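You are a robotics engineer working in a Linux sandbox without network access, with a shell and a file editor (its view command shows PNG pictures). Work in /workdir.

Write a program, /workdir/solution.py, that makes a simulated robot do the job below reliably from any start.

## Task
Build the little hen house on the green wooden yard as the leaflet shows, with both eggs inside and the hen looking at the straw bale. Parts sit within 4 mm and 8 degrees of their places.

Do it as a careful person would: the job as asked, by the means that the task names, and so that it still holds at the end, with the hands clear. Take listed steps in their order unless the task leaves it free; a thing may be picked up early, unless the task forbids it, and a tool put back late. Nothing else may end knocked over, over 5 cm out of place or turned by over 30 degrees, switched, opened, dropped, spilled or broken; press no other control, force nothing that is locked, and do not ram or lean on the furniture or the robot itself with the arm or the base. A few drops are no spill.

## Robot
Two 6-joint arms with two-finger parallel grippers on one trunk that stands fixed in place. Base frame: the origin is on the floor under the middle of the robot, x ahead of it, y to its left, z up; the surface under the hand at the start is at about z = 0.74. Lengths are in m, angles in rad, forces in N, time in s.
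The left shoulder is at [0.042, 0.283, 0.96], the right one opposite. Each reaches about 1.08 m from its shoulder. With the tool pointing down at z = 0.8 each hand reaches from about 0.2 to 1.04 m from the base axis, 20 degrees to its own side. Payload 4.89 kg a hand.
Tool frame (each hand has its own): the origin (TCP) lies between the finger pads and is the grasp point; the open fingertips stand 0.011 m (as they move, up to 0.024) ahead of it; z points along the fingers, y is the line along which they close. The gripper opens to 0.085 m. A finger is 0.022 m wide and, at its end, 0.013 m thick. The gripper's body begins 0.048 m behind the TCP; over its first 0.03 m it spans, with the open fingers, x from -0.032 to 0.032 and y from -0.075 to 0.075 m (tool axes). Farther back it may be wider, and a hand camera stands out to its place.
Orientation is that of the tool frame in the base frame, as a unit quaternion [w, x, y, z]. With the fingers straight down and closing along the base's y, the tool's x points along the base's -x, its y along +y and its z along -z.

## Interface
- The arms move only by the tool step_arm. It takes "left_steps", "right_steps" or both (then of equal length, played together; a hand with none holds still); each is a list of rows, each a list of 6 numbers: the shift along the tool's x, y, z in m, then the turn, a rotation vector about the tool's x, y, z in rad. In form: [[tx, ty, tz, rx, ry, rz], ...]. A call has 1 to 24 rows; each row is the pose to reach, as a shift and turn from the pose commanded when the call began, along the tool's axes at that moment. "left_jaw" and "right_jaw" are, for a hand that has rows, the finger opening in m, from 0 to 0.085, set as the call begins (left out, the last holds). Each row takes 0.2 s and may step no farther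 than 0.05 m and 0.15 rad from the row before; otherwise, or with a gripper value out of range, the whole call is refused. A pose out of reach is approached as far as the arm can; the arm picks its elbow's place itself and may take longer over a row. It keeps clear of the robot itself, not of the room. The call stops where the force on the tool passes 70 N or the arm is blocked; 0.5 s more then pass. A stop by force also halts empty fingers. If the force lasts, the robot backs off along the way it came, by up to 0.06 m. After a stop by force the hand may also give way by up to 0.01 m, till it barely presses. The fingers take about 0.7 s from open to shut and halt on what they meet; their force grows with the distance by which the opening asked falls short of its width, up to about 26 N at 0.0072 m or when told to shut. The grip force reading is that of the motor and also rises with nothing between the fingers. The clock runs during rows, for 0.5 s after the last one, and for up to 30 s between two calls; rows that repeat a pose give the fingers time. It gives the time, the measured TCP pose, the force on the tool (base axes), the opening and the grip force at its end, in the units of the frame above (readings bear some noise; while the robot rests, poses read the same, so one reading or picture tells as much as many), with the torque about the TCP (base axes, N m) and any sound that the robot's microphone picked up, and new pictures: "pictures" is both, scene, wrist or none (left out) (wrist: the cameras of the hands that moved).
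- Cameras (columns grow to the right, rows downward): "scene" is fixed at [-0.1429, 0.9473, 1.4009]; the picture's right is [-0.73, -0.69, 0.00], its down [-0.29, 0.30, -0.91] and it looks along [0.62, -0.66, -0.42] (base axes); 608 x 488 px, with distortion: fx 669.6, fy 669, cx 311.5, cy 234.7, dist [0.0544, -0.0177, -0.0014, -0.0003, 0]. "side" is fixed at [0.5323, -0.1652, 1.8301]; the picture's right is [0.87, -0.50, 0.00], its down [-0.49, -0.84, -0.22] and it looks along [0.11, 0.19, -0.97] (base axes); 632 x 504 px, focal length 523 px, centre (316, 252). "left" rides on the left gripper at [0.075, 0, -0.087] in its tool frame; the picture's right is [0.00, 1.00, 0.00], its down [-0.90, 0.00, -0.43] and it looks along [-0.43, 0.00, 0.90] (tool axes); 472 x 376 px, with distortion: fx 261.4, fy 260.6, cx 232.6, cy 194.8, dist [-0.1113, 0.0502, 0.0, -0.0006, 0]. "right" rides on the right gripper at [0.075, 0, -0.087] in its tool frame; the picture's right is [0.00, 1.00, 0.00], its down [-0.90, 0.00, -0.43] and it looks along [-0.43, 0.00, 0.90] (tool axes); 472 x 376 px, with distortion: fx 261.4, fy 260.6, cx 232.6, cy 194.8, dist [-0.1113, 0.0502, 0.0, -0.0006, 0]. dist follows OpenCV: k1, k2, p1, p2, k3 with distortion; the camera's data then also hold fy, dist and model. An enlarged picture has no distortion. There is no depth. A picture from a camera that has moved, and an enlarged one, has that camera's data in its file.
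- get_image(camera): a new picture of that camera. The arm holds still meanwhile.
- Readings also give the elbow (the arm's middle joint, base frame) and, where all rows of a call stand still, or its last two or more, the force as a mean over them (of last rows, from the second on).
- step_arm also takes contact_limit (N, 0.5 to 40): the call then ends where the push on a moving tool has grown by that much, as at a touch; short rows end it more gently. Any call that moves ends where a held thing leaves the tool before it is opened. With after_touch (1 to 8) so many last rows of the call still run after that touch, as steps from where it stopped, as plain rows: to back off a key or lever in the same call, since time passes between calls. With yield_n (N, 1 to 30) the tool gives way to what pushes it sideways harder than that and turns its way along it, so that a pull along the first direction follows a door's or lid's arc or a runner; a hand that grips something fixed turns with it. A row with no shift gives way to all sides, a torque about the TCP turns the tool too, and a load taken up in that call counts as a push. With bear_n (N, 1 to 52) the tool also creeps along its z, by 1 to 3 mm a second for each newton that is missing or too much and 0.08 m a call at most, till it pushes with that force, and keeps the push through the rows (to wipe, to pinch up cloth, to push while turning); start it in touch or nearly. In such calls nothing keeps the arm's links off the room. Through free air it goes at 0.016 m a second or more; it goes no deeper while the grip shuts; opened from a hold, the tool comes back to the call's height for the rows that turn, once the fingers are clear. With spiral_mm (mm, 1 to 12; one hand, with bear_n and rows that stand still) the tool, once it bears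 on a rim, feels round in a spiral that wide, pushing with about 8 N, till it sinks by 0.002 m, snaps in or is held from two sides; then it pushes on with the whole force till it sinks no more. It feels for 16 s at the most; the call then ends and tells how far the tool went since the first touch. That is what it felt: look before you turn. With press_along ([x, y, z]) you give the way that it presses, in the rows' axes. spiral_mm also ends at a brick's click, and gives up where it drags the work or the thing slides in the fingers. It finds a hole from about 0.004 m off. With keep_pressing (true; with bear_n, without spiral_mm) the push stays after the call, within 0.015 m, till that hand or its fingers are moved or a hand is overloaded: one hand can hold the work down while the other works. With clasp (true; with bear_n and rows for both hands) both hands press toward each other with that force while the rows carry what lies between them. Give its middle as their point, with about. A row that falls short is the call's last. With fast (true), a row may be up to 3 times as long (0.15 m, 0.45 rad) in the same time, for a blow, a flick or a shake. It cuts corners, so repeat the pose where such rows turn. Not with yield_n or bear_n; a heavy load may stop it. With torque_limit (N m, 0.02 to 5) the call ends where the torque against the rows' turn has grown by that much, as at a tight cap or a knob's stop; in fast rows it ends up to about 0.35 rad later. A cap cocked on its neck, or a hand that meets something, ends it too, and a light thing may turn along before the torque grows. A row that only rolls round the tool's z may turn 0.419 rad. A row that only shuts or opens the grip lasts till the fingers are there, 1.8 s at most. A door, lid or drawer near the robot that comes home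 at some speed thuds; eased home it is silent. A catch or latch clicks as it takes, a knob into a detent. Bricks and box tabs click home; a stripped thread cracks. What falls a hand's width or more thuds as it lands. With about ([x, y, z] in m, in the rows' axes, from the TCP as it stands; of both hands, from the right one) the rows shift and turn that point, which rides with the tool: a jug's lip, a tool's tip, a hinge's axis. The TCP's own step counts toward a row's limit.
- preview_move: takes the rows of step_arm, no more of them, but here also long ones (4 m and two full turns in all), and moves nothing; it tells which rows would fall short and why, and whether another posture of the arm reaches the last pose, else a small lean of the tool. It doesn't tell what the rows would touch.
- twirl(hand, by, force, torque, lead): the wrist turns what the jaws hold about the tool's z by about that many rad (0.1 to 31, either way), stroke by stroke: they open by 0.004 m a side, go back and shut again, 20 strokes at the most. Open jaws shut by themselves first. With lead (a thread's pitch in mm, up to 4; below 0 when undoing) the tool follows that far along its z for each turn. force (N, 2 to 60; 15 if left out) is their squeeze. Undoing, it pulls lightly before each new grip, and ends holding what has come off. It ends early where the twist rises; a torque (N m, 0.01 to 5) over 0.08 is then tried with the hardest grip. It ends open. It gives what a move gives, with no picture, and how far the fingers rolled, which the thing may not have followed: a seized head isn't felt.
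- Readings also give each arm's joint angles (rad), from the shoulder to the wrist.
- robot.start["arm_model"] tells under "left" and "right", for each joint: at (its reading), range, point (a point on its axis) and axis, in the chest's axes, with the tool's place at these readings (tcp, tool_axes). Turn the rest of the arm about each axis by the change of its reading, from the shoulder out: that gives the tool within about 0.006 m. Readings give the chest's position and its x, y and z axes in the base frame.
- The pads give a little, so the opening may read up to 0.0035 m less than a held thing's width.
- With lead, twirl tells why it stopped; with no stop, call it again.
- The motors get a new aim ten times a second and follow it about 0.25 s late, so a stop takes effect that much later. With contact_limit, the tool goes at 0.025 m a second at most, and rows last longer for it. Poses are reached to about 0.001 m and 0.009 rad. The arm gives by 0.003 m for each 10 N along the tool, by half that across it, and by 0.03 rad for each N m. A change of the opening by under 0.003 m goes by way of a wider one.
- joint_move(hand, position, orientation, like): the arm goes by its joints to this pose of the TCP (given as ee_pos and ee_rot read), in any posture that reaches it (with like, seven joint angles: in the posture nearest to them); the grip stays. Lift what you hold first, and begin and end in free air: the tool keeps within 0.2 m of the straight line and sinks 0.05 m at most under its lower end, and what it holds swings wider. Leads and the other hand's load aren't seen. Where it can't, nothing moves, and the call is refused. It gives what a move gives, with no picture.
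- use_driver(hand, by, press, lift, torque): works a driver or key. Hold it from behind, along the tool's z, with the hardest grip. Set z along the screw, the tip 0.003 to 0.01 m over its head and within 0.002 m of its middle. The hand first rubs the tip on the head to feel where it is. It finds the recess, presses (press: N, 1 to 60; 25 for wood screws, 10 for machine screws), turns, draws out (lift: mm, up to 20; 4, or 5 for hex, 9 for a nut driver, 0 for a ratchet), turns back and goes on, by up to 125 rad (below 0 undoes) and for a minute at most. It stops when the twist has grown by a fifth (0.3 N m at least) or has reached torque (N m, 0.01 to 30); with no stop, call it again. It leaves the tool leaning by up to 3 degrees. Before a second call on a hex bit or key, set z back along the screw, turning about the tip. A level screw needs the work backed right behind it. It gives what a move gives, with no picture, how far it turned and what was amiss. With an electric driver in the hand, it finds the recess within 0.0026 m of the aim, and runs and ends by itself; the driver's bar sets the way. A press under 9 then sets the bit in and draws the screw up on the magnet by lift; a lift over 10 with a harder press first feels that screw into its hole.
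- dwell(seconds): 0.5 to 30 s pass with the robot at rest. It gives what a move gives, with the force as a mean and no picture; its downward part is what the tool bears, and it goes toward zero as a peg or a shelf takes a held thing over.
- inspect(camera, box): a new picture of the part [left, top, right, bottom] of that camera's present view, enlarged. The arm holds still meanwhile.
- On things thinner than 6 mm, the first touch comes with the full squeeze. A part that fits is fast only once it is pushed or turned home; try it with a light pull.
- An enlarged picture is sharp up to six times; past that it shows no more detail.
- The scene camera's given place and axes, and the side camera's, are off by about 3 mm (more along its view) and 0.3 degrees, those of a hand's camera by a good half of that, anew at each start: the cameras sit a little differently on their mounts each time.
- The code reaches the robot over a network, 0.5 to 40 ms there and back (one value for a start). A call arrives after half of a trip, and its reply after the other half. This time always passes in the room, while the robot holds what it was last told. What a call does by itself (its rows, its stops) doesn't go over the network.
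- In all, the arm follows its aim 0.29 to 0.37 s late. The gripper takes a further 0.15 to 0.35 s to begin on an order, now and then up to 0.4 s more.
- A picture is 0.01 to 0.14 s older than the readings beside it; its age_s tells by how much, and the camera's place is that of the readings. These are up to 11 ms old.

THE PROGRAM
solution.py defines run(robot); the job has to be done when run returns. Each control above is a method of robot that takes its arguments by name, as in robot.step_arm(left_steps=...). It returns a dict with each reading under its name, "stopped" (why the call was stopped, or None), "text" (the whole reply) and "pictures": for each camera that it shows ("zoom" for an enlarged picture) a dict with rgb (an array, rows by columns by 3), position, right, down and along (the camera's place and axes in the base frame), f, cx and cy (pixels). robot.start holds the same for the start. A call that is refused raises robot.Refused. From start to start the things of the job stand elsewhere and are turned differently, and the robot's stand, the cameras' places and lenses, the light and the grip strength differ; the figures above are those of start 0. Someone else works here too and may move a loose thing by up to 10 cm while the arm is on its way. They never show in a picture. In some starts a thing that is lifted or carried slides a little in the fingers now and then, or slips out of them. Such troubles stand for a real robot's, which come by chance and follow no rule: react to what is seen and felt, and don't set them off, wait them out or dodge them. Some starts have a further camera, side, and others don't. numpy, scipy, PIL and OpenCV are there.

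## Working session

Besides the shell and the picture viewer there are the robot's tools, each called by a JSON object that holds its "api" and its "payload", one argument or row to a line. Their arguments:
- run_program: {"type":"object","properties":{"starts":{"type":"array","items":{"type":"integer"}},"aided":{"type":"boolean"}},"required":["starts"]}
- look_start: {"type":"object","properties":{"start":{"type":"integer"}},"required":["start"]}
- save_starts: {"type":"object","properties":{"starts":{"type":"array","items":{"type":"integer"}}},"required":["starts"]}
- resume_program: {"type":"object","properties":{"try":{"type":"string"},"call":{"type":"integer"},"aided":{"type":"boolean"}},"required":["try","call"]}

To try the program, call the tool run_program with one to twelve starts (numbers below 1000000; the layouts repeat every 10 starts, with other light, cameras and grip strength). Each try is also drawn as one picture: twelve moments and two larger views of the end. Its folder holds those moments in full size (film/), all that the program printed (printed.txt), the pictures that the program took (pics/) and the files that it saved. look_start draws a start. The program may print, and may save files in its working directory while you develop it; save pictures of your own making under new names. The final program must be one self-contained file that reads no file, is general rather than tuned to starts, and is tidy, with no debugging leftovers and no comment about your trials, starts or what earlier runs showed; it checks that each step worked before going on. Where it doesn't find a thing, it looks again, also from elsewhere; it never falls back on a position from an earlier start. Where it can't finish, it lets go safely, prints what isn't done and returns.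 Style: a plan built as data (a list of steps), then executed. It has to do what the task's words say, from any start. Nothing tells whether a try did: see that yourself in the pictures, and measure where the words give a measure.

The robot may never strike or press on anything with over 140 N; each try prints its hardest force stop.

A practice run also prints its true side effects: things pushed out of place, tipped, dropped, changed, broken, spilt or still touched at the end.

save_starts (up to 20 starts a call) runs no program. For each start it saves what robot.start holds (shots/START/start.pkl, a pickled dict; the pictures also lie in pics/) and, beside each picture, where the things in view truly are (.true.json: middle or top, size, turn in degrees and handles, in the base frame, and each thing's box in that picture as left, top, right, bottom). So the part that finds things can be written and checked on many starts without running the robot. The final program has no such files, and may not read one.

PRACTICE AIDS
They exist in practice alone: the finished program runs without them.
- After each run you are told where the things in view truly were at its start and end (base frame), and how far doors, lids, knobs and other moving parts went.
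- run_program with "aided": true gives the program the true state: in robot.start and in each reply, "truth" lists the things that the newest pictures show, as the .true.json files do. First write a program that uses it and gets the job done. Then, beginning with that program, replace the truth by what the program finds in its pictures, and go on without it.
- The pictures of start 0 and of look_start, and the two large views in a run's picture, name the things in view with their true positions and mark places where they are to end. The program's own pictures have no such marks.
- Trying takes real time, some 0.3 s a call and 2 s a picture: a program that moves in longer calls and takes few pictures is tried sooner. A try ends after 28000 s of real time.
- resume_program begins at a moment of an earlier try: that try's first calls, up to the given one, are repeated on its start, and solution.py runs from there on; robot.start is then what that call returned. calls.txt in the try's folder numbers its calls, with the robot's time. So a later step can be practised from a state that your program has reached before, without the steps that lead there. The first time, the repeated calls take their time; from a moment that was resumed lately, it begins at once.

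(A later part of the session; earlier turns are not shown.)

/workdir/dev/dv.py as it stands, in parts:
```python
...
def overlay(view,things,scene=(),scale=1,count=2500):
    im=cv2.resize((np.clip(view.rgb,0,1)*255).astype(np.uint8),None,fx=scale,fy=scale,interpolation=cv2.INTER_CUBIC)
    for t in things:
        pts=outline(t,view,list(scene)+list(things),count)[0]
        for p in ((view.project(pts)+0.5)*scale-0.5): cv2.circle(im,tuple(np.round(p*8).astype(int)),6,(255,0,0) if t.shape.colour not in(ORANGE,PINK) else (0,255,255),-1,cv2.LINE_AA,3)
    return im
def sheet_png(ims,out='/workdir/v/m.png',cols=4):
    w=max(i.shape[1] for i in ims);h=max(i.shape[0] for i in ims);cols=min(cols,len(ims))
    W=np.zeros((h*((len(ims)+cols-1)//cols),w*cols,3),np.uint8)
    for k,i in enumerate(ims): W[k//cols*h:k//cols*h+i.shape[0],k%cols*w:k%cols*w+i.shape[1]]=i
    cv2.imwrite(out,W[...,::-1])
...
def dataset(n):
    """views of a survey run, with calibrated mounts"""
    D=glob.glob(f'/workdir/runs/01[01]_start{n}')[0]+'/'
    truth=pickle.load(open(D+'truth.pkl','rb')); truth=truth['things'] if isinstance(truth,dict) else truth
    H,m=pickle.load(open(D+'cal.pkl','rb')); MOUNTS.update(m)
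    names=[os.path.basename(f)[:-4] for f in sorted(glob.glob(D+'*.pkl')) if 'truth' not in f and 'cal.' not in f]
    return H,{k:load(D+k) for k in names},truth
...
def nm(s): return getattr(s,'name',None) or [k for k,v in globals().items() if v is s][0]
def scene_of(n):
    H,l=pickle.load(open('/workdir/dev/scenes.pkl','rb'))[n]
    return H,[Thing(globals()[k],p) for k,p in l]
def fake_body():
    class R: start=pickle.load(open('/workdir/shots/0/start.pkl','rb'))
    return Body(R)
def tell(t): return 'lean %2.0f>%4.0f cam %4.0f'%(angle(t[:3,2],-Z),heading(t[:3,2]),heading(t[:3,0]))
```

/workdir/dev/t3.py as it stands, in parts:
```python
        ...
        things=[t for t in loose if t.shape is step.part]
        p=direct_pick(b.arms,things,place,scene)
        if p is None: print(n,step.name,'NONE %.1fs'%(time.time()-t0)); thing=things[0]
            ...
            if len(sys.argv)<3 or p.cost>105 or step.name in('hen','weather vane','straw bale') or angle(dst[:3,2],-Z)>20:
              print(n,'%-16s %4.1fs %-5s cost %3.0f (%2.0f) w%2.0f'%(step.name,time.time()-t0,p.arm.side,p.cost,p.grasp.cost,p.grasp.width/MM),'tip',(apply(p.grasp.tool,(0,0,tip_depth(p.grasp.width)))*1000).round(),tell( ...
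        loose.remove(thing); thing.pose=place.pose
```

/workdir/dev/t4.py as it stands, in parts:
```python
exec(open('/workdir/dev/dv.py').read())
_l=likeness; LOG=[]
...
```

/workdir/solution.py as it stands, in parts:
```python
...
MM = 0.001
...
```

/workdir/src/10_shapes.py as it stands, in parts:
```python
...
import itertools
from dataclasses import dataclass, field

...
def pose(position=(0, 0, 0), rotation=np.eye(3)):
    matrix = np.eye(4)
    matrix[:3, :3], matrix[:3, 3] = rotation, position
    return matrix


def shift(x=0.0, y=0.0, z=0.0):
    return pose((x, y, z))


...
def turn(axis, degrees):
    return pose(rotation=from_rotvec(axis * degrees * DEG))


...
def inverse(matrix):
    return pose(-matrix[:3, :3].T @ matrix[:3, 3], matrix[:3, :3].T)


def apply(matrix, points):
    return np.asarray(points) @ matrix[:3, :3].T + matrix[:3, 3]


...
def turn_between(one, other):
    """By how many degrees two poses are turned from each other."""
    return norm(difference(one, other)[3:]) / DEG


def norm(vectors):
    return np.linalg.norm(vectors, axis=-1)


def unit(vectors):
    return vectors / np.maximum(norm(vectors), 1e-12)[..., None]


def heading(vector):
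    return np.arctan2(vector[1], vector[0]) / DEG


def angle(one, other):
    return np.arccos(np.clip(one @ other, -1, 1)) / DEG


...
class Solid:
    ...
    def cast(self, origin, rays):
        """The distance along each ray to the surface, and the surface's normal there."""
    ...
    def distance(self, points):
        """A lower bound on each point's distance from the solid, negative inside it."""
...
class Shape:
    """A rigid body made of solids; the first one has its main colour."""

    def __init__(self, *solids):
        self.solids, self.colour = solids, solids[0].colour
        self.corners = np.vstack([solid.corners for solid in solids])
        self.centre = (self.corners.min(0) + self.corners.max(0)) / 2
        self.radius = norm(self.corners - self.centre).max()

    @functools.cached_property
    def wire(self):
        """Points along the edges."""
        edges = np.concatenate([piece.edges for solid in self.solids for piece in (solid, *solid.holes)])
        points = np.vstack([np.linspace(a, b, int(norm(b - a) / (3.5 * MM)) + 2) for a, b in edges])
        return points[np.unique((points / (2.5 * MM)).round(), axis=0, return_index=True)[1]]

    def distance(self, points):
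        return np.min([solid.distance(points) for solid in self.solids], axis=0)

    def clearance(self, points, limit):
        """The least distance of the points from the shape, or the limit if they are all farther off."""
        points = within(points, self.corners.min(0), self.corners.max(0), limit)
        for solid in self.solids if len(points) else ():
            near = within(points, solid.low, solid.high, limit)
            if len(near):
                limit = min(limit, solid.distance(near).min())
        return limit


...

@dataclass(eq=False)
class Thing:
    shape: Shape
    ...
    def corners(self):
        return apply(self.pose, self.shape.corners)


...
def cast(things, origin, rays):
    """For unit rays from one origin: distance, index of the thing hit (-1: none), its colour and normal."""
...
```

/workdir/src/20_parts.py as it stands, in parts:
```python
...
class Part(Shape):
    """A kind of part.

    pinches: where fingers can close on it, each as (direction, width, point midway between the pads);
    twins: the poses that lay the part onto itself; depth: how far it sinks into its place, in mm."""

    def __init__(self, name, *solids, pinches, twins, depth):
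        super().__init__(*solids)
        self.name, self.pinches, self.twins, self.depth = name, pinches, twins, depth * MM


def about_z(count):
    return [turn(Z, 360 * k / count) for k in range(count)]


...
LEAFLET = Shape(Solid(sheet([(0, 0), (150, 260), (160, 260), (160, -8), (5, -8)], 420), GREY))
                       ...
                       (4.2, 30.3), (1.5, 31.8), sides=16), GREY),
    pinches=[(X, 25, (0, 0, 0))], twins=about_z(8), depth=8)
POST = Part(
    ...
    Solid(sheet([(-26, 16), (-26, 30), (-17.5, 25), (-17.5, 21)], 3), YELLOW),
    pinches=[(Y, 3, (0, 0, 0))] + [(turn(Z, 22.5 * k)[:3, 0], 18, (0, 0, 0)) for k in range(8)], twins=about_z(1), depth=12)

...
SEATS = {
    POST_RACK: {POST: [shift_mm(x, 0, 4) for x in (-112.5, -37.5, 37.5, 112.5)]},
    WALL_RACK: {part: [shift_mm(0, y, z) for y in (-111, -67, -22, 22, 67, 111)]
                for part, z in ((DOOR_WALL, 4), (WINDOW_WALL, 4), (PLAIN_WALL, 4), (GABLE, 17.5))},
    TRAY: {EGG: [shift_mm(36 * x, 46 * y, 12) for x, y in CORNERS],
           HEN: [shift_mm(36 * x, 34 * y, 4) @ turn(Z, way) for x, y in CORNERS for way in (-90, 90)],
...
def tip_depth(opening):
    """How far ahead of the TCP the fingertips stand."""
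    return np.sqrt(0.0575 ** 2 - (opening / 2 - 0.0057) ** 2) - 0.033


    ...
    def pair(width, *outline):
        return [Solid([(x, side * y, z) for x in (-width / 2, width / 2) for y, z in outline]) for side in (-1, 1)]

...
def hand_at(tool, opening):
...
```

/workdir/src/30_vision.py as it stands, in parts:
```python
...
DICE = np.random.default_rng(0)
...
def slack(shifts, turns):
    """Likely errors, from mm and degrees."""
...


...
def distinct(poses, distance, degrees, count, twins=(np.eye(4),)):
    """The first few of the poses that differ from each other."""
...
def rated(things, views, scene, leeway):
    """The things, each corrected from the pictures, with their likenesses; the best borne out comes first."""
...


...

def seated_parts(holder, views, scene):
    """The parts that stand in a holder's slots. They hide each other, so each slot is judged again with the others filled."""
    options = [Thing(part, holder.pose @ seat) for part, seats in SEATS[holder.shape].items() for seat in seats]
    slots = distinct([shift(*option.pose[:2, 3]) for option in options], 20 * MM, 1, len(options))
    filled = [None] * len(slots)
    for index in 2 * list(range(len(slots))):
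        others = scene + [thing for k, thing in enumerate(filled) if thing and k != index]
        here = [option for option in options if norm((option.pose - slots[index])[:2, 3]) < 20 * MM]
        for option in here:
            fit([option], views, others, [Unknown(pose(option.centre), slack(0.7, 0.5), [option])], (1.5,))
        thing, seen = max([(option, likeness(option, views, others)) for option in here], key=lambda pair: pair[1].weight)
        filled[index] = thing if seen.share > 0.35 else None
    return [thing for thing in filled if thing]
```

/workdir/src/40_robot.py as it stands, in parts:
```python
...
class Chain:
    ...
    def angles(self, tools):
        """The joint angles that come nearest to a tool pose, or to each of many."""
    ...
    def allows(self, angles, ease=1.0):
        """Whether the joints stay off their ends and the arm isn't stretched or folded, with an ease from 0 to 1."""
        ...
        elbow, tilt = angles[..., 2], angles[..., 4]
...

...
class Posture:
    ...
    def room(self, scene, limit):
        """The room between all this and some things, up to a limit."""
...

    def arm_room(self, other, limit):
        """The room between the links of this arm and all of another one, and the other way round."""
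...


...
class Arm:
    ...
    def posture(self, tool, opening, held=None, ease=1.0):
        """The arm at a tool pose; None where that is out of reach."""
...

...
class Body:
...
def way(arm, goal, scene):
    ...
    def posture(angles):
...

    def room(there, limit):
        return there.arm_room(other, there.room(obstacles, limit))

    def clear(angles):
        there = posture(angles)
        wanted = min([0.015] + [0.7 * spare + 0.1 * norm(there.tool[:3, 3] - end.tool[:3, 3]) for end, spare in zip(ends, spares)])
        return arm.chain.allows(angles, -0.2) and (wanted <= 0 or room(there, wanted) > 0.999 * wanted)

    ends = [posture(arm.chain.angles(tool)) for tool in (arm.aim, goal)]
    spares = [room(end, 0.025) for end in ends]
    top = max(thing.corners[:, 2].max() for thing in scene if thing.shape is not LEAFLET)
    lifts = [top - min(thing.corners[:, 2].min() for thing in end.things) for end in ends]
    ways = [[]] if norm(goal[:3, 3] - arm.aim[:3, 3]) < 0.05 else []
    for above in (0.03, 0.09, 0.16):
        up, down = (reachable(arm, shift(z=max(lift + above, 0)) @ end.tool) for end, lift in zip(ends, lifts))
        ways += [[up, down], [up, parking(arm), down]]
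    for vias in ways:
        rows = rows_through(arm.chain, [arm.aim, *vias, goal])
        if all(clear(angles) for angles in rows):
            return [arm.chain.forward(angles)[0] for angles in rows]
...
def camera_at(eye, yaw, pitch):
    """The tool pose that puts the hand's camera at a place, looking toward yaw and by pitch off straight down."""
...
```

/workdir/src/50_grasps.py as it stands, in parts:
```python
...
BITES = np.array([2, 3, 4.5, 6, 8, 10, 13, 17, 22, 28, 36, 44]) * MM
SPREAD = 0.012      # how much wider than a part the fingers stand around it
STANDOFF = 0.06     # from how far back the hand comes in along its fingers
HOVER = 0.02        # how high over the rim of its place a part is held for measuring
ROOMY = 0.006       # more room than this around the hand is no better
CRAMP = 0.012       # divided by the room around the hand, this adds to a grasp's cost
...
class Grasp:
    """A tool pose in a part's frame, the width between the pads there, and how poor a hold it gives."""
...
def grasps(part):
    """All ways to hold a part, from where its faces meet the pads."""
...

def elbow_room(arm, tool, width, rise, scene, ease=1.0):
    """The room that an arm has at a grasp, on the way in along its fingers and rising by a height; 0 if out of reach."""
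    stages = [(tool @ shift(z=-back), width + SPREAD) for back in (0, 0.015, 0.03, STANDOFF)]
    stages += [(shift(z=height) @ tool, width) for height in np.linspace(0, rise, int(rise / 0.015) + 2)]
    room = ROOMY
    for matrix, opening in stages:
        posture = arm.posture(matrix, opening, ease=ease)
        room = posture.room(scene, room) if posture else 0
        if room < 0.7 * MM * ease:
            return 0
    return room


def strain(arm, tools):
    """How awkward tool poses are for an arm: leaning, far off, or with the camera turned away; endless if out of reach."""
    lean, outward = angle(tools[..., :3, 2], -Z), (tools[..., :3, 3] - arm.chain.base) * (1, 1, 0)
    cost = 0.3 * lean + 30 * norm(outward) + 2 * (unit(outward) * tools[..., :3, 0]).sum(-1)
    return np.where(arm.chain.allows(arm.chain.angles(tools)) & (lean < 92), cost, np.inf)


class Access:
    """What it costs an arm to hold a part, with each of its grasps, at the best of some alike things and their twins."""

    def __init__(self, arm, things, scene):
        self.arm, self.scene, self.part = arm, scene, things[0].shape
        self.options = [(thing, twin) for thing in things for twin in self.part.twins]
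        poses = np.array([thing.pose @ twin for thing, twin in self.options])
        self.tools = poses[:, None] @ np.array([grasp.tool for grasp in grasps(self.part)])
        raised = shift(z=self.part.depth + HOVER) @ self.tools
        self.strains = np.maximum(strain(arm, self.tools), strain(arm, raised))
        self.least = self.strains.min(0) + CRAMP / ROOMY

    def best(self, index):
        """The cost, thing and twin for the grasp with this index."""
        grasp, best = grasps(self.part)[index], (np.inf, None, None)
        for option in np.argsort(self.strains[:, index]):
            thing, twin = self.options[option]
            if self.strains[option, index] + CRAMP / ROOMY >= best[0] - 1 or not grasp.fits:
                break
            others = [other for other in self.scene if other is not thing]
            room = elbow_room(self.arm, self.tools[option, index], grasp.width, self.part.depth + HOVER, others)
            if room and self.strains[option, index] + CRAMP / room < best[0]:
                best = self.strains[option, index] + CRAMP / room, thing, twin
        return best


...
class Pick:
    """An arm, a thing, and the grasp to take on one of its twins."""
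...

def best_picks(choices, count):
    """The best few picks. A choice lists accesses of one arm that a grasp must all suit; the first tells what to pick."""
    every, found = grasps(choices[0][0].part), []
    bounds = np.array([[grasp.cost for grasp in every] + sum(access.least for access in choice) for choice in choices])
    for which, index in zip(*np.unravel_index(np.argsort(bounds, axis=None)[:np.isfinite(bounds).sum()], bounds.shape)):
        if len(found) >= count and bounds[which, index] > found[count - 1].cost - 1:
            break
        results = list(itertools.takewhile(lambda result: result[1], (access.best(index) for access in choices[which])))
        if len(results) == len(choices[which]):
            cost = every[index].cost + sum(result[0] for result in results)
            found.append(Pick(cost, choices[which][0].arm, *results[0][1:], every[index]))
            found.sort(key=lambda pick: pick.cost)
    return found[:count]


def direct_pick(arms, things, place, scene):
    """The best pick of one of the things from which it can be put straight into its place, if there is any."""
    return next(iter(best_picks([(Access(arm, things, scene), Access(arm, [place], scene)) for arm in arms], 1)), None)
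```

View /workdir/v/m.png

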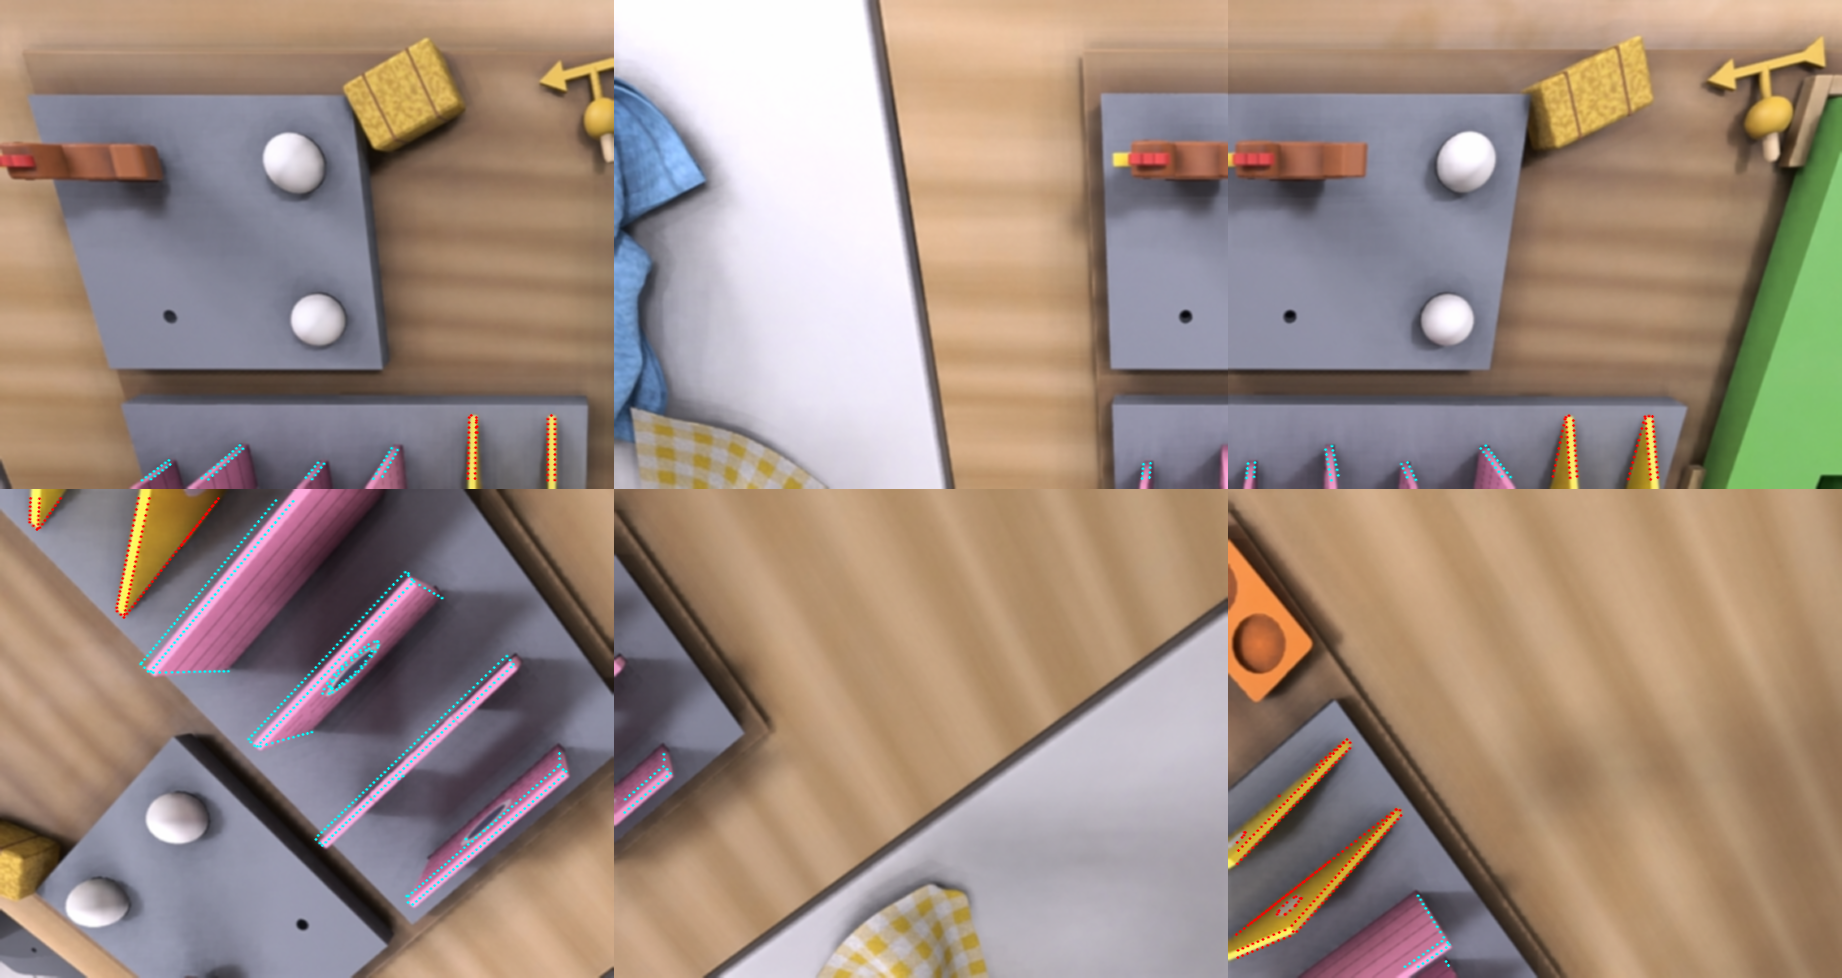

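```bash
cd /workdir && python3 - <<'E'
s=open('/workdir/src/30_vision.py').read()
old=s[s.index('def seated_parts'):]
new='''def seated_parts(holder, views, scene):
    """The parts that stand in a holder's slots. They hide each other, so each slot is judged again with the others filled."""
    seats = [(part, holder.pose @ seat) for part, seats in SEATS[holder.shape].items() for seat in seats]
    slots = distinct([shift(*seat[:2, 3]) for _, seat in seats], 20 * MM, 1, len(seats))
    filled = [None] * len(slots)
    for index in 2 * list(range(len(slots))):
        others = scene + [thing for k, thing in enumerate(filled) if thing and k != index]
        options = [Thing(part, seat) for part, seat in seats if norm((seat - slots[index])[:2, 3]) < 20 * MM]
        thing, seen = rated(options, views, others, slack((1.2, 1.2, 0.6), 1.2))[0]
        filled[index] = thing if seen.share > 0.35 else None
    return [thing for thing in filled if thing]
'''
s=s.replace(old,new)
open('/workdir/src/30_vision.py','w').write(s)
s=open('/workdir/src/20_parts.py').read()
s=s.replace("(-111, -67, -22, 22, 67, 111)","(-110, -66, -22, 22, 66, 110)")
open('/workdir/src/20_parts.py','w').write(s)

s=open('/workdir/src/40_robot.py').read()
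s=s.replace('''    spares = [room(end, 0.025) for end in ends]
    top = max(thing.corners[:, 2].max() for thing in scene if thing.shape is not LEAFLET)
''','''    spares = [max(room(end, 0.025), 0) for end in ends]
    if not spares[1] or not arm.chain.allows(arm.chain.angles(goal), 0):
        return None
    top = max((thing.corners[:, 2].max() for thing in scene if thing.shape is not LEAFLET), default=0.95)
''').replace("and (wanted <= 0 or room(there, wanted) > 0.999 * wanted)","and room(there, wanted) > 0.999 * wanted")
s+='''

def viewpoints(arm, points, scene, eyes, distance):
    """Tool poses for a picture of some points, the best first: unhindered, and unlike the views from the given eyes."""
    centre, options = (points.min(0) + points.max(0)) / 2, []
    for yaw, pitch, reach in itertools.product(range(-180, 180, 20), (15, 35, 55), (distance, distance + 0.07)):
        direction = apply(turn(Z, yaw) @ turn(Y, -pitch), -Z)
        eye = centre - reach * direction
        tool = camera_at(eye, yaw, pitch + 10)
        if np.isfinite(cost := strain(arm, tool)):
            hidden = np.mean(cast(scene, eye, unit(points - eye))[0] < norm(points - eye) - 3 * MM)
            alike = sum(np.exp(-(angle(direction, unit(centre - other)) / 50) ** 2) for other in eyes)
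            options.append((2 * hidden + alike + 2 * reach + 0.01 * cost + 0.001 * turn_between(tool, arm.aim), tool))
    return [tool for _, tool in sorted(options, key=lambda option: option[0])]


def strain(arm, tools):
    """How awkward tool poses are for an arm: leaning, far off, or with the camera turned away; endless if out of reach."""
    lean, outward = angle(tools[..., :3, 2], -Z), (tools[..., :3, 3] - arm.chain.base) * (1, 1, 0)
    cost = 0.3 * lean + 30 * norm(outward) + 2 * (unit(outward) * tools[..., :3, 0]).sum(-1)
    return np.where(arm.chain.allows(arm.chain.angles(tools)) & (lean < 92), cost, np.inf)
'''
open('/workdir/src/40_robot.py','w').write(s)

s=open('/workdir/src/50_grasps.py').read()
old=s[s.index('def strain('):s.index('class Access')]
s=s.replace(old,'')
s+='''

def second_grasps(taker, first, width, place, scene):
    """Ways for an arm to take a part that a hand holds at the tool pose `first` in its frame, and then put it in its place.

    Each is the twin of the part and the grasp to take on that."""
    access, every = Access(taker, [place], scene), grasps(place.shape)
    giving = [hand_at(first, width)] + [hand_at(first @ shift(z=-back), width + SPREAD) for back in (0, 0.03)]
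    bounds = access.least + [grasp.cost for grasp in every]
    for index in np.argsort(bounds)[:min(np.isfinite(bounds).sum(), 1500)]:
        grasp = every[index]
        twins = [twin for twin in place.shape.twins
                 if all(gap(hand_at(twin @ grasp.tool @ shift(z=-back), grasp.width + SPREAD), giving, 4 * MM) > 3 * MM
                        for back in (0, 0.02, 0.04))]
        if twins and access.best(index)[1]:
            yield from ((twin, grasp) for twin in twins)


def meeting(giver, first, width, second, places, scene):
    """A pose for a part, at one of the places, where the giver's tool is at `first` on it and the other's at `second`."""
    poses = np.array([pose(places[k % len(places)], rotation)
                      for k, rotation in enumerate(Rotation.random(6000, random_state=DICE).as_matrix())])
    costs = sum(np.maximum(strain(arm, poses @ tool), strain(arm, poses @ tool @ shift(z=-STANDOFF)))
                for arm, tool in ((giver, first), (giver.other, second)))
    for matrix in poses[np.argsort(costs)[:min(np.isfinite(costs).sum(), 200)]]:
        giving, taking = ([arm.posture(matrix @ tool @ shift(z=-back), width + SPREAD) for back in (0, STANDOFF)]
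                          for arm, tool in ((giver, first), (giver.other, second)))
        if (all(one.arm_room(other, 0.03) > 0.025 for one in giving for other in taking)
                and all(posture.room(scene, 0.03) > 0.025 for posture in giving + taking)):
            return matrix
    return None


def relay(giver, first, width, place, places, scene):
    """How a part that one hand holds gets into the other one: the pose where they meet, and the twin and grasp to take."""
    for twin, grasp in itertools.islice(second_grasps(giver.other, first, width, place, scene), 12):
        matrix = meeting(giver, first, width, twin @ grasp.tool, places, scene)
        if matrix is not None:
            return matrix, twin, grasp
    return None
'''
open('/workdir/src/50_grasps.py','w').write(s)
E
cat > dev/t5.py <<'E'
exec(open('/workdir/dev/dv.py').read())
b=fake_body()
for n in map(int,sys.argv[1:]):
    H,scene=scene_of(n); loose=[t for t in scene if isinstance(t.shape,Part)]
    for step in PLAN[:-1]:
        t=[t for t in loose if t.shape is step.part][0]; loose.remove(t); t.pose=H@step.place
    step=PLAN[-1]; t0=time.time(); place=Thing(step.part,H@step.place)
    p=direct_pick(b.arms,loose,place,scene)
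    if p:
        k=grasps(step.part).index(p.grasp); c,_,tw=Access(p.arm,[place],scene).best(k); dst=place.pose@tw@p.grasp.tool
        print(n,'direct %4.1fs %-5s cost %3.0f (%2.0f) w%2.0f'%(time.time()-t0,p.arm.side,p.cost,p.grasp.cost,p.grasp.width/MM),tell(p.tool),'|',tell(dst))
    t0=time.time()
    places=apply(H,list(itertools.product((-.1,0),(-.2,0,.2),(.25,))))
    for i,p in enumerate(best_picks([(Access(a,loose,scene),) for a in b.arms],6)):
        r=relay(p.arm,p.twin@p.grasp.tool,p.grasp.width,place,places,scene)
        if r:
            M,tw,g=r; print(n,'  relay',i,'%4.1fs %-5s cost %3.0f (%2.0f) w%2.0f'%(time.time()-t0,p.arm.side,p.cost,p.grasp.cost,p.grasp.width/MM),tell(p.tool),'|',tell(M@p.twin@p.grasp.tool),'|',tell(M@tw@g.tool),'w%2.0f (%2.0f)'%(g.width/MM,g.cost),g.tool[:3,2],M[:3,3]); break
    else: print(n,'  no relay',time.time()-t0)
E
python3 dev/t5.py 30 31 32 33 34 35 36 37 38 39
```

```text
30   relay 0 33.4s right cost 148 (112) w18 lean 21> 102 cam -161 | lean 26> 160 cam  169 | lean 80> -12 cam   81 w 3 (43) [ 0.  0. -1.] [0.62 0.03 1.02]
31 direct  0.3s left  cost  88 (36) w 3 lean  0>  57 cam   33 | lean  0>-178 cam   90
31   relay 1 12.3s right cost  56 (38) w 3 lean  0>  57 cam -147 | lean 60> 102 cam  -80 | lean  1>-134 cam  101 w 3 (64) [ 0.87  0.   -0.5 ] [0.67 0.07 1.02]
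32 direct  0.2s right cost  95 (39) w 3 lean 31> -20 cam  -92 | lean  0>  97 cam  -90
32   relay 3 25.2s right cost  69 (40) w 3 lean 29>  11 cam  -85 | lean 14> 102 cam  -62 | lean 47> -60 cam  113 w 3 (63) [ 0.71  0.   -0.71] [ 0.57 -0.07  1.02]
33   no relay 11.338395118713379
34   no relay 3.717801332473755
35   no relay 5.477151155471802
36   relay 0  1.1s right cost  92 (71) w18 lean  0>  61 cam -158 | lean 27> 177 cam  170 | lean 78>  -9 cam   81 w 3 (39) [ 0.  0. -1.] [ 0.58 -0.13  1.02]
37   relay 0  0.9s right cost  93 (71) w18 lean  0>  51 cam -165 | lean 13> 131 cam -176 | lean 91> -28 cam   62 w 3 (36) [ 0.5   0.   -0.87] [ 0.72 -0.07  1.02]
38   relay 0  2.5s right cost 108 (74) w18 lean 14> 142 cam -164 | lean 27> 169 cam  156 | lean 78> -23 cam   68 w 3 (39) [ 0.  0. -1.] [ 0.62 -0.07  1.02]
39 direct  0.3s right cost  79 (36) w 3 lean  0>-133 cam  -45 | lean  0>-124 cam  -90
39   no relay 40.655447483062744
```

```bash
cd /workdir && python3 - <<'E'
s=open('/workdir/src/50_grasps.py').read()
old=s[s.index('def best_picks('):]
new='''def best_picks(choices, count):
    """The best few unlike picks. A choice lists accesses of one arm that a grasp must all suit; the first tells what to pick."""
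    every, found = grasps(choices[0][0].part), []
    bounds = np.array([[grasp.cost for grasp in every] + sum(access.least for access in choice) for choice in choices])
    for which, index in zip(*np.unravel_index(np.argsort(bounds, axis=None)[:np.isfinite(bounds).sum()], bounds.shape)):
        arm, grasp = choices[which][0].arm, every[index]
        if len(found) >= count and bounds[which, index] > found[count - 1].cost - 1:
            break
        if count > 1 and any(pick.arm is arm and np.abs(pick.grasp.tool - grasp.tool).max(0) @ (0, 1, 1, 70) < 0.5 for pick in found):
            continue
        results = list(itertools.takewhile(lambda result: result[1], (access.best(index) for access in choices[which])))
        if len(results) == len(choices[which]):
            found.append(Pick(grasp.cost + sum(result[0] for result in results), arm, *results[0][1:], grasp))
            found.sort(key=lambda pick: pick.cost)
    return found[:count]


def direct_pick(arms, things, place, scene):
    """The best pick of one of the things from which it can be put straight into its place, if there is any."""
    return next(iter(best_picks([(Access(arm, things, scene), Access(arm, [place], scene)) for arm in arms], 1)), None)


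def meeting(first, second, spots, scene):
    """A pose for a part, at one of the spots, where two arms can hold it; each is an (arm, tool on the part, width)."""
    rotations = Rotation.random(6000, random_state=DICE).as_matrix()
    poses = np.array([pose(spot, rotation) for spot, rotation in zip(itertools.cycle(spots), rotations)])
    costs = sum(np.maximum(strain(arm, poses @ tool), strain(arm, poses @ tool @ shift(z=-STANDOFF))) ** 2
                for arm, tool, _ in (first, second))
    for matrix in poses[np.argsort(costs)[:min(np.isfinite(costs).sum(), 150)]]:
        giving, taking = ([arm.posture(matrix @ tool @ shift(z=-back), width + SPREAD) for back in (0, STANDOFF)]
                          for arm, tool, width in (first, second))
        if (all(one.arm_room(other, 0.03) > 0.025 for one in giving for other in taking)
                and all(posture.room(scene, 0.03) > 0.025 for posture in giving + taking)):
            return matrix
    return None


def relay(firsts, place, spots, scene):
    """A way from one of some picks to the place through the other hand: that pick, and the other hand's at their meeting."""
    seconds = {arm: best_picks([(Access(arm, [place], scene),)], 60) for arm in {first.arm.other for first in firsts}}
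    pairs = [(first, second, twin) for first in firsts for second in seconds[first.arm.other] for twin in place.shape.twins]
    for first, second, twin in sorted(pairs, key=lambda pair: pair[0].cost + pair[1].cost):
        holds = [(pick.arm, turned @ pick.grasp.tool, pick.grasp.width) for pick, turned in ((first, first.twin), (second, twin))]
        giving, taking = ([hand_at(tool @ shift(z=-back), width + SPREAD) for back in (0, 0.02, 0.04)] for _, tool, width in holds)
        giving.append(hand_at(*holds[0][1:]))
        if all(gap(hand, giving, 4 * MM) > 3 * MM for hand in taking + [hand_at(*holds[1][1:])]):
            matrix = meeting(*holds, spots, scene)
            if matrix is not None:
                return first, Pick(second.cost, second.arm, Thing(place.shape, matrix), twin, second.grasp)
    return None
'''
s=s.replace(old,new)
open('/workdir/src/50_grasps.py','w').write(s)
s=open('/workdir/dev/t5.py').read()
s=s[:s.index('    for i,p in enum')]+'''    firsts=best_picks([(Access(a,loose,scene),) for a in b.arms],25); t1=time.time()
    r=relay(firsts,place,places,scene)
    if r:
        p,q=r; M=q.thing.pose; g=q.grasp
        print(n,'  relay',len(firsts),'%4.1f+%4.1fs %-5s cost %3.0f (%2.0f) w%2.0f'%(t1-t0,time.time()-t1,p.arm.side,p.cost,p.grasp.cost,p.grasp.width/MM),tell(p.tool),'|',tell(M@p.twin@p.grasp.tool),'|',tell(q.tool),'w%2.0f (%2.0f)'%(g.width/MM,g.cost),g.tool[:3,2],M[:3,3])
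    else: print(n,'  no relay',time.time()-t0,[(p.arm.side,round(p.cost),round(p.grasp.width/MM),p.grasp.tool[:3,2]) for p in firsts[:5]])
'''
open('/workdir/dev/t5.py','w').write(s)
E
python3 dev/t5.py 30 33 34 35 36 37 38
```

```text
30   relay 3 26.1+ 4.4s right cost 148 (112) w18 lean 21> 102 cam -161 | lean 26> 160 cam  169 | lean 80> -12 cam   81 w 3 (43) [ 0.  0. -1.] [0.62 0.03 1.02]
33   no relay 10.327653408050537 []
34   no relay 4.638842344284058 []
35   no relay 4.9407079219818115 []
36   relay 16 13.2+ 4.6s right cost  92 (71) w18 lean  0>  61 cam -158 | lean 54> 165 cam  164 | lean 52> -16 cam   74 w 3 (43) [ 0.  0. -1.] [ 0.58 -0.13  1.02]
37   relay 13  5.1+ 3.5s right cost  93 (71) w18 lean  0>  51 cam -165 | lean 58> 111 cam  173 | lean 47> -51 cam   23 w 3 (57) [ 0.5   0.   -0.87] [ 0.72 -0.07  1.02]
38   relay 3  5.4+ 1.1s right cost 108 (74) w18 lean 14> 142 cam -164 | lean 47> 136 cam  146 | lean 58> -36 cam   51 w 3 (43) [ 0.  0. -1.] [ 0.62 -0.07  1.02]
```

```bash
cd /workdir && cat > /tmp/a.py <<'E'
exec(open('/workdir/dev/dv.py').read())
import collections
b=fake_body(); arm=b.arms[1]; ims=[]
for n in (30,33,35):
    H,scene=scene_of(n); v=[t for t in scene if t.shape is VANE][0]; sc=[t for t in scene if not isinstance(t.shape,Part)]
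    print((inverse(H)@v.pose).round(3))
    c=collections.Counter()
    for g in grasps(VANE):
        t=v.pose@g.tool
        if g.width<.01 or angle(t[:3,2],-Z)>35: continue
        if not g.fits: c['nofit']+=1; continue
        blk=[nm(o.shape) for o in sc if min(gap(hand_at(t,g.width+s),[o],.005) for s in(0,SPREAD))<.0007]
        c[tuple(blk)]+=1
    print(c)
    H,V,tr=dataset(n); ims+=[overlay(V['vane%d'%k],[v],sc,1.3,300) for k in range(3)]
sheet_png(ims,cols=3)
E
python3 /tmp/a.py
```

```text
[[ 0.22 -0.28 -0.93 -0.14]
 [-0.97 -0.05 -0.22 -0.15]
 [ 0.02  0.96 -0.29 -0.02]
 [ 0.    0.    0.    1.  ]]
Counter({('YARD', 'GROUND', 'BRACKETS'): 258, ('YARD', 'BRACKETS'): 98, 'nofit': 62, ('YARD', 'GROUND'): 30, ('GROUND',): 8, ('YARD',): 4, (): 2})
[[-0.56  0.68 -0.47  0.18]
 [-0.61  0.03  0.79 -0.39]
 [ 0.55  0.73  0.4  -0.03]
 [ 0.    0.    0.    1.  ]]
Counter({'nofit': 240, ('WALL_RACK', 'GROUND'): 164, ('WALL_RACK',): 14, ('GROUND',): 8})
[[-0.6   0.07  0.8  -0.01]
 [ 0.76 -0.28  0.59 -0.43]
 [ 0.26  0.96  0.11 -0.03]
 [ 0.    0.    0.    1.  ]]
Counter({('TRAY', 'GROUND'): 230, 'nofit': 112, ('TRAY',): 12})
```

View /workdir/v/m.png

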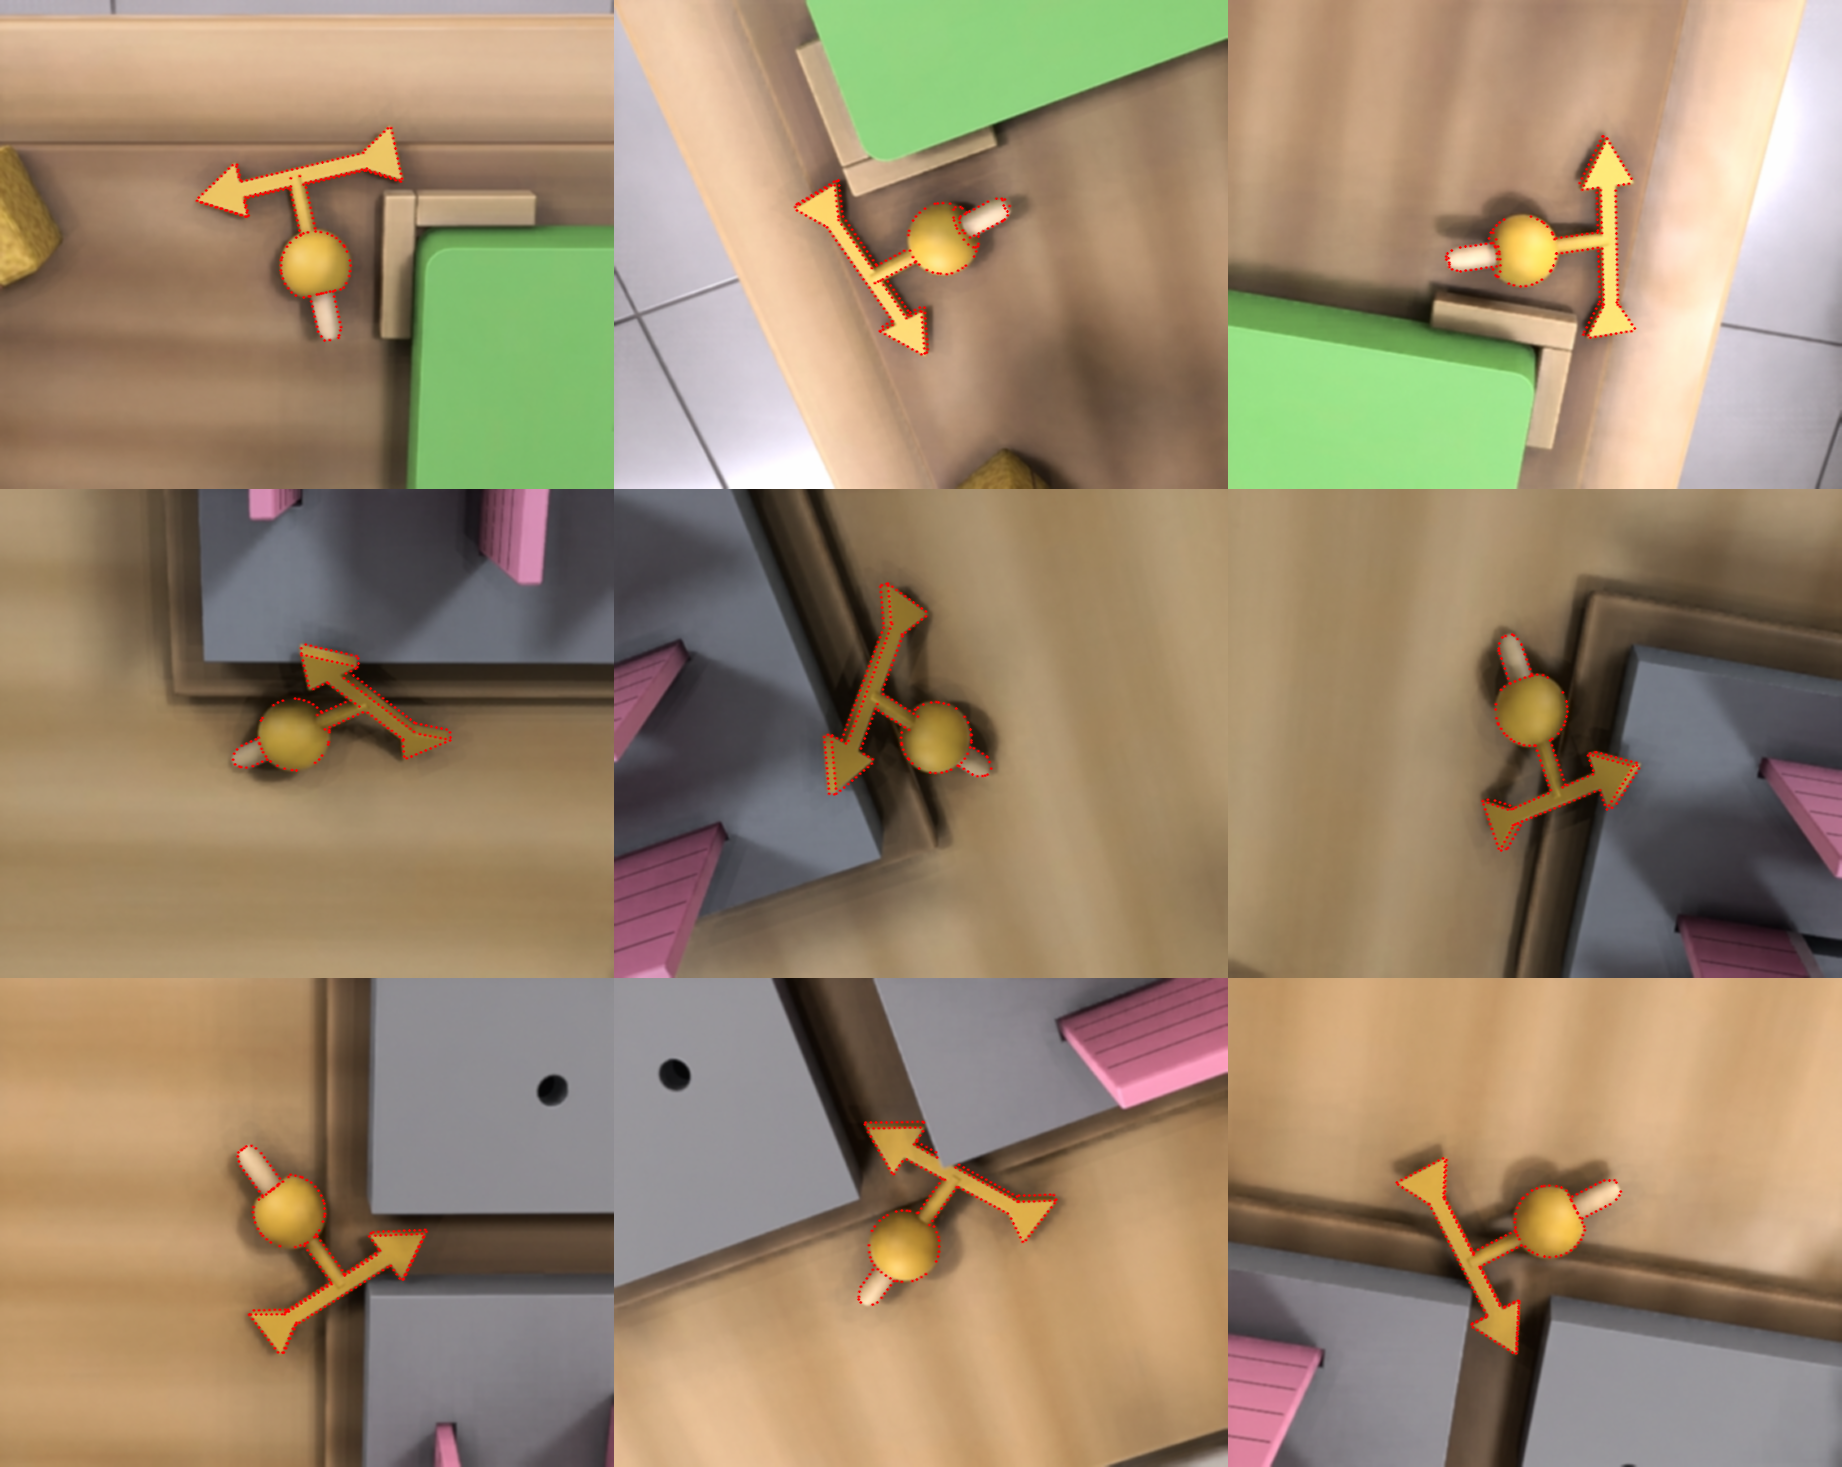

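```bash
cd /workdir && python3 - <<'E'
s=open('/workdir/src/20_parts.py').read()
s=s.replace('''    pinches: where fingers can close on it, each as (direction, width, point midway between the pads);
    twins: the poses that lay the part onto itself; depth: how far it sinks into its place, in mm."""

    def __init__(self, name, *solids, pinches, twins, depth):
        super().__init__(*solids)
        self.name, self.pinches, self.twins, self.depth = name, pinches, twins, depth * MM
''','''    pinches: where fingers can close on it, each as (direction, width, point midway between the pads);
    rounds: the same for its solids that are round about z, each as (direction, width, the solid's index);
    twins: the poses that lay the part onto itself; depth: how far it sinks into its place."""

    def __init__(self, name, *solids, twins, depth, pinches=(), rounds=()):
        super().__init__(*solids)
        self.name, self.twins, self.depth, self.pinches, self.rounds = name, twins, depth * MM, pinches, rounds
''')
s=s.replace("pinches=[(X, 25, (0, 0, 0))], twins=about_z(8)","rounds=[(X, 25, 0)], twins=about_z(8)")
s=s.replace("""    pinches=[(Y, 3, (0, 0, 0))] + [(turn(Z, 22.5 * k)[:3, 0], 18, (0, 0, 0)) for k in range(8)], twins=about_z(1), depth=12)""",
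"""    pinches=[(Y, 3, (0, 0, 0))], rounds=[(X, 6, 1)] + [(turn(Y, tilt)[:3, 0], 18, 0) for tilt in (0, -20, 20)],
    twins=about_z(1), depth=12)""")
open('/workdir/src/20_parts.py','w').write(s)

s=open('/workdir/src/50_grasps.py').read()
s=s.replace("SPREAD = 0.012 ","SPREAD = 0.007 ")
old=s[s.index('@functools.cache\ndef grasps'):s.index('def elbow_room')]
new='''def pinch_grasps(part, shape, axis, width, middle):
    """The grasps that close along an axis on a part, or on a piece of it, from where its faces meet the pads."""
    balance = np.average([solid.centre for solid in part.solids], 0, [solid.volume for solid in part.solids])
    steps, up = np.arange(-shape.radius, shape.radius, MM), unit(np.cross(axis, X if abs(axis @ X) < 0.9 else Y))
    origin = shape.centre + axis * (axis @ (middle - shape.centre))
    contact = origin + (steps[:, None, None] * up + steps[:, None] * np.cross(axis, up)).reshape(-1, 3)
    for side in (axis, -axis):
        contact = contact[shape.distance(contact + side * (width / 2 - 0.6 * MM)) < 0]
        contact = contact[shape.distance(contact + side * (width / 2 + 0.6 * MM)) > 0]
    for degrees in range(0, 360, 15):
        axes = turn(axis, degrees)[:3, :3] @ np.c_[np.cross(axis, up), axis, up]
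        across, plane, deep = (contact @ axes).T
        for offset in (across.min() + across.max()) / 2 + np.arange(-6, 7) * max(4 * MM, part.radius / 7):
            strip = np.abs(across - offset) < 0.011
            if not strip.any() or not across.min() - 6 * MM < offset < across.max() + 6 * MM:
                continue
            for tip in deep[strip].min() + BITES[BITES < np.ptp(deep[strip]) + 8 * MM]:
                touched = contact[strip & (deep < tip) & (deep > tip - 0.037)]
                if len(touched) >= 12:
                    lever, off_pad = touched.mean(0) - balance, abs((touched.mean(0) @ axes)[0] - offset)
                    cost = 300 / np.sqrt(len(touched)) * (1 + norm(lever) / 0.05)
                    cost += (0.6 * abs(lever @ np.cross(axis, Z)) + off_pad) / MM
                    tool = pose(axes @ (offset, plane[0], tip - tip_depth(width)), axes)
                    yield from (Grasp(part, tool @ roll, width, cost) for roll in about_z(2))


@functools.cache
def grasp_stock(part):
    """A part's grasps on flat faces, and those on its round solids."""
    flat = [pinch_grasps(part, part, axis, width * MM, np.array(middle) * MM) for axis, width, middle in part.pinches]
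    rounds = [pinch_grasps(part, Shape(part.solids[index]), axis, width * MM, np.zeros(3)) for axis, width, index in part.rounds]
    return list(itertools.chain(*flat)), list(itertools.chain(*rounds))


def grasps(thing):
    """The ways to hold a part; those on round solids are turned to close level, as the part lies."""
    flat, rounds = grasp_stock(thing.shape)
    up = thing.pose[2, :3]
    level = turn(Z, heading(up) + 90 if abs(up[2]) < 0.95 else -heading(thing.pose[:3, 0]))
    return flat + [replace(grasp, tool=level @ grasp.tool) for grasp in rounds]


'''
s=s.replace(old,new)
old=s[s.index('class Access'):s.index('@dataclass\nclass Pick')]
new='''class Access:
    """What it costs an arm to hold a thing with each of some grasps, on the best of the thing's twins."""

    def __init__(self, arm, thing, choice, scene):
        self.arm, self.thing, self.grasps = arm, thing, choice
        self.others, self.rise = [other for other in scene if other is not thing], thing.shape.depth + HOVER
        self.tools = (thing.pose @ np.array(thing.shape.twins))[:, None] @ np.array([grasp.tool for grasp in choice])
        self.strains = np.maximum(strain(arm, self.tools), strain(arm, shift(z=self.rise) @ self.tools))
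        self.least = self.strains.min(0) + CRAMP / ROOMY

    def best(self, index):
        """The cost and the twin for the grasp with this index; None if it can't be taken."""
        grasp, least, twin = self.grasps[index], np.inf, None
        for option in np.argsort(self.strains[:, index]):
            if self.strains[option, index] + CRAMP / ROOMY >= least - 1 or not grasp.fits:
                break
            room = elbow_room(self.arm, self.tools[option, index], grasp.width, self.rise, self.others)
            if room and self.strains[option, index] + CRAMP / room < least:
                least, twin = self.strains[option, index] + CRAMP / room, self.thing.shape.twins[option]
        return None if twin is None else (least, twin)


'''
s=s.replace(old,new)
old=s[s.index('def best_picks('):s.index('def meeting')]
new='''def best_picks(arms, things, scene, count):
    """The best few unlike picks of the first of some things, with grasps that the arm can take on all of them."""
    every, found = grasps(things[0]), []
    accesses = [[Access(arm, thing, every, scene) for thing in things] for arm in arms]
    bounds = np.array([[grasp.cost for grasp in every] + sum(access.least for access in row) for row in accesses])
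    for which, index in zip(*np.unravel_index(np.argsort(bounds, axis=None)[:np.isfinite(bounds).sum()], bounds.shape)):
        arm, grasp = arms[which], every[index]
        if len(found) >= count and bounds[which, index] > found[count - 1].cost - 1:
            break
        if count > 1 and any(pick.arm is arm and np.abs(pick.grasp.tool - grasp.tool).max(0) @ (0, 1, 1, 70) < 0.5 for pick in found):
            continue
        results = list(itertools.takewhile(bool, (access.best(index) for access in accesses[which])))
        if len(results) == len(things):
            found.append(Pick(grasp.cost + sum(cost for cost, _ in results), arm, things[0], results[0][1], grasp))
            found.sort(key=lambda pick: pick.cost)
    return found[:count]


'''
s=s.replace(old,new)
s=s.replace("best_picks([(Access(arm, [place], scene),)], 60)","best_picks([arm], [place], scene, 40)")
open('/workdir/src/50_grasps.py','w').write(s)
s=open('/workdir/src/10_shapes.py').read()
s=s.replace("import dataclass, field","import dataclass, field, replace")
open('/workdir/src/10_shapes.py','w').write(s)
s=open('/workdir/dev/t5.py').read()
s=s.replace("p=direct_pick(b.arms,loose,place,scene)","p=(best_picks(b.arms,[loose[0],place],scene,1)+[None])[0]").replace("k=grasps(step.part).index(p.grasp); c,_,tw=Access(p.arm,[place],scene).best(k);","c,tw=Access(p.arm,place,[p.grasp],scene).best(0);").replace("best_picks([(Access(a,loose,scene),) for a in b.arms],25)","best_picks(b.arms,loose,scene,8)")
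open('/workdir/dev/t5.py','w').write(s)
s=open('/workdir/dev/t3.py').read()
s=s.replace("p=direct_pick(b.arms,things,place,scene)","p=(best_picks(b.arms,[things[0],place],scene,1)+[None])[0]").replace("k=grasps(step.part).index(p.grasp); c,_,tw=Access(p.arm,[place],scene).best(k);","c,tw=Access(p.arm,place,[p.grasp],scene).best(0);").replace("len(grasps(step.part))","len(grasps(place))")
open('/workdir/dev/t3.py','w').write(s)
E
python3 dev/t5.py 30 33 34 35 36 37 38
```

```text
30   relay 6 16.9+ 3.6s right cost 152 (109) w 6 lean 32>  13 cam -167 | lean 31> 136 cam  168 | lean 48>  -6 cam   71 w 3 (36) [ 0.  0. -1.] [0.62 0.03 1.02]
33   no relay 9.154578685760498 []
34   no relay 6.203848361968994 []
35   relay 8  6.5+ 1.5s right cost 136 (106) w 6 lean  7>  36 cam -144 | lean 64>  84 cam  -88 | lean 32>-117 cam    2 w 3 (34) [ 0.26  0.   -0.97] [ 0.73 -0.02  1.02]
36   relay 8  1.6+ 2.5s right cost  91 (73) w18 lean  0>  22 cam -158 | lean 43> 146 cam -177 | lean 68>  -3 cam   78 w 3 (43) [ 0.  0. -1.] [0.58 0.07 1.02]
37   relay 8  1.1+ 1.4s right cost  95 (72) w18 lean  5> -63 cam -146 | lean 56> 114 cam  176 | lean 44> -72 cam   13 w 3 (42) [ 0.5   0.   -0.87] [ 0.72 -0.07  1.02]
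38   relay 6  7.1+ 1.1s right cost 102 (72) w18 lean  9> 160 cam  174 | lean 34> 137 cam  148 | lean 74> -13 cam   70 w 3 (43) [ 0.  0. -1.] [0.62 0.13 1.02]
```

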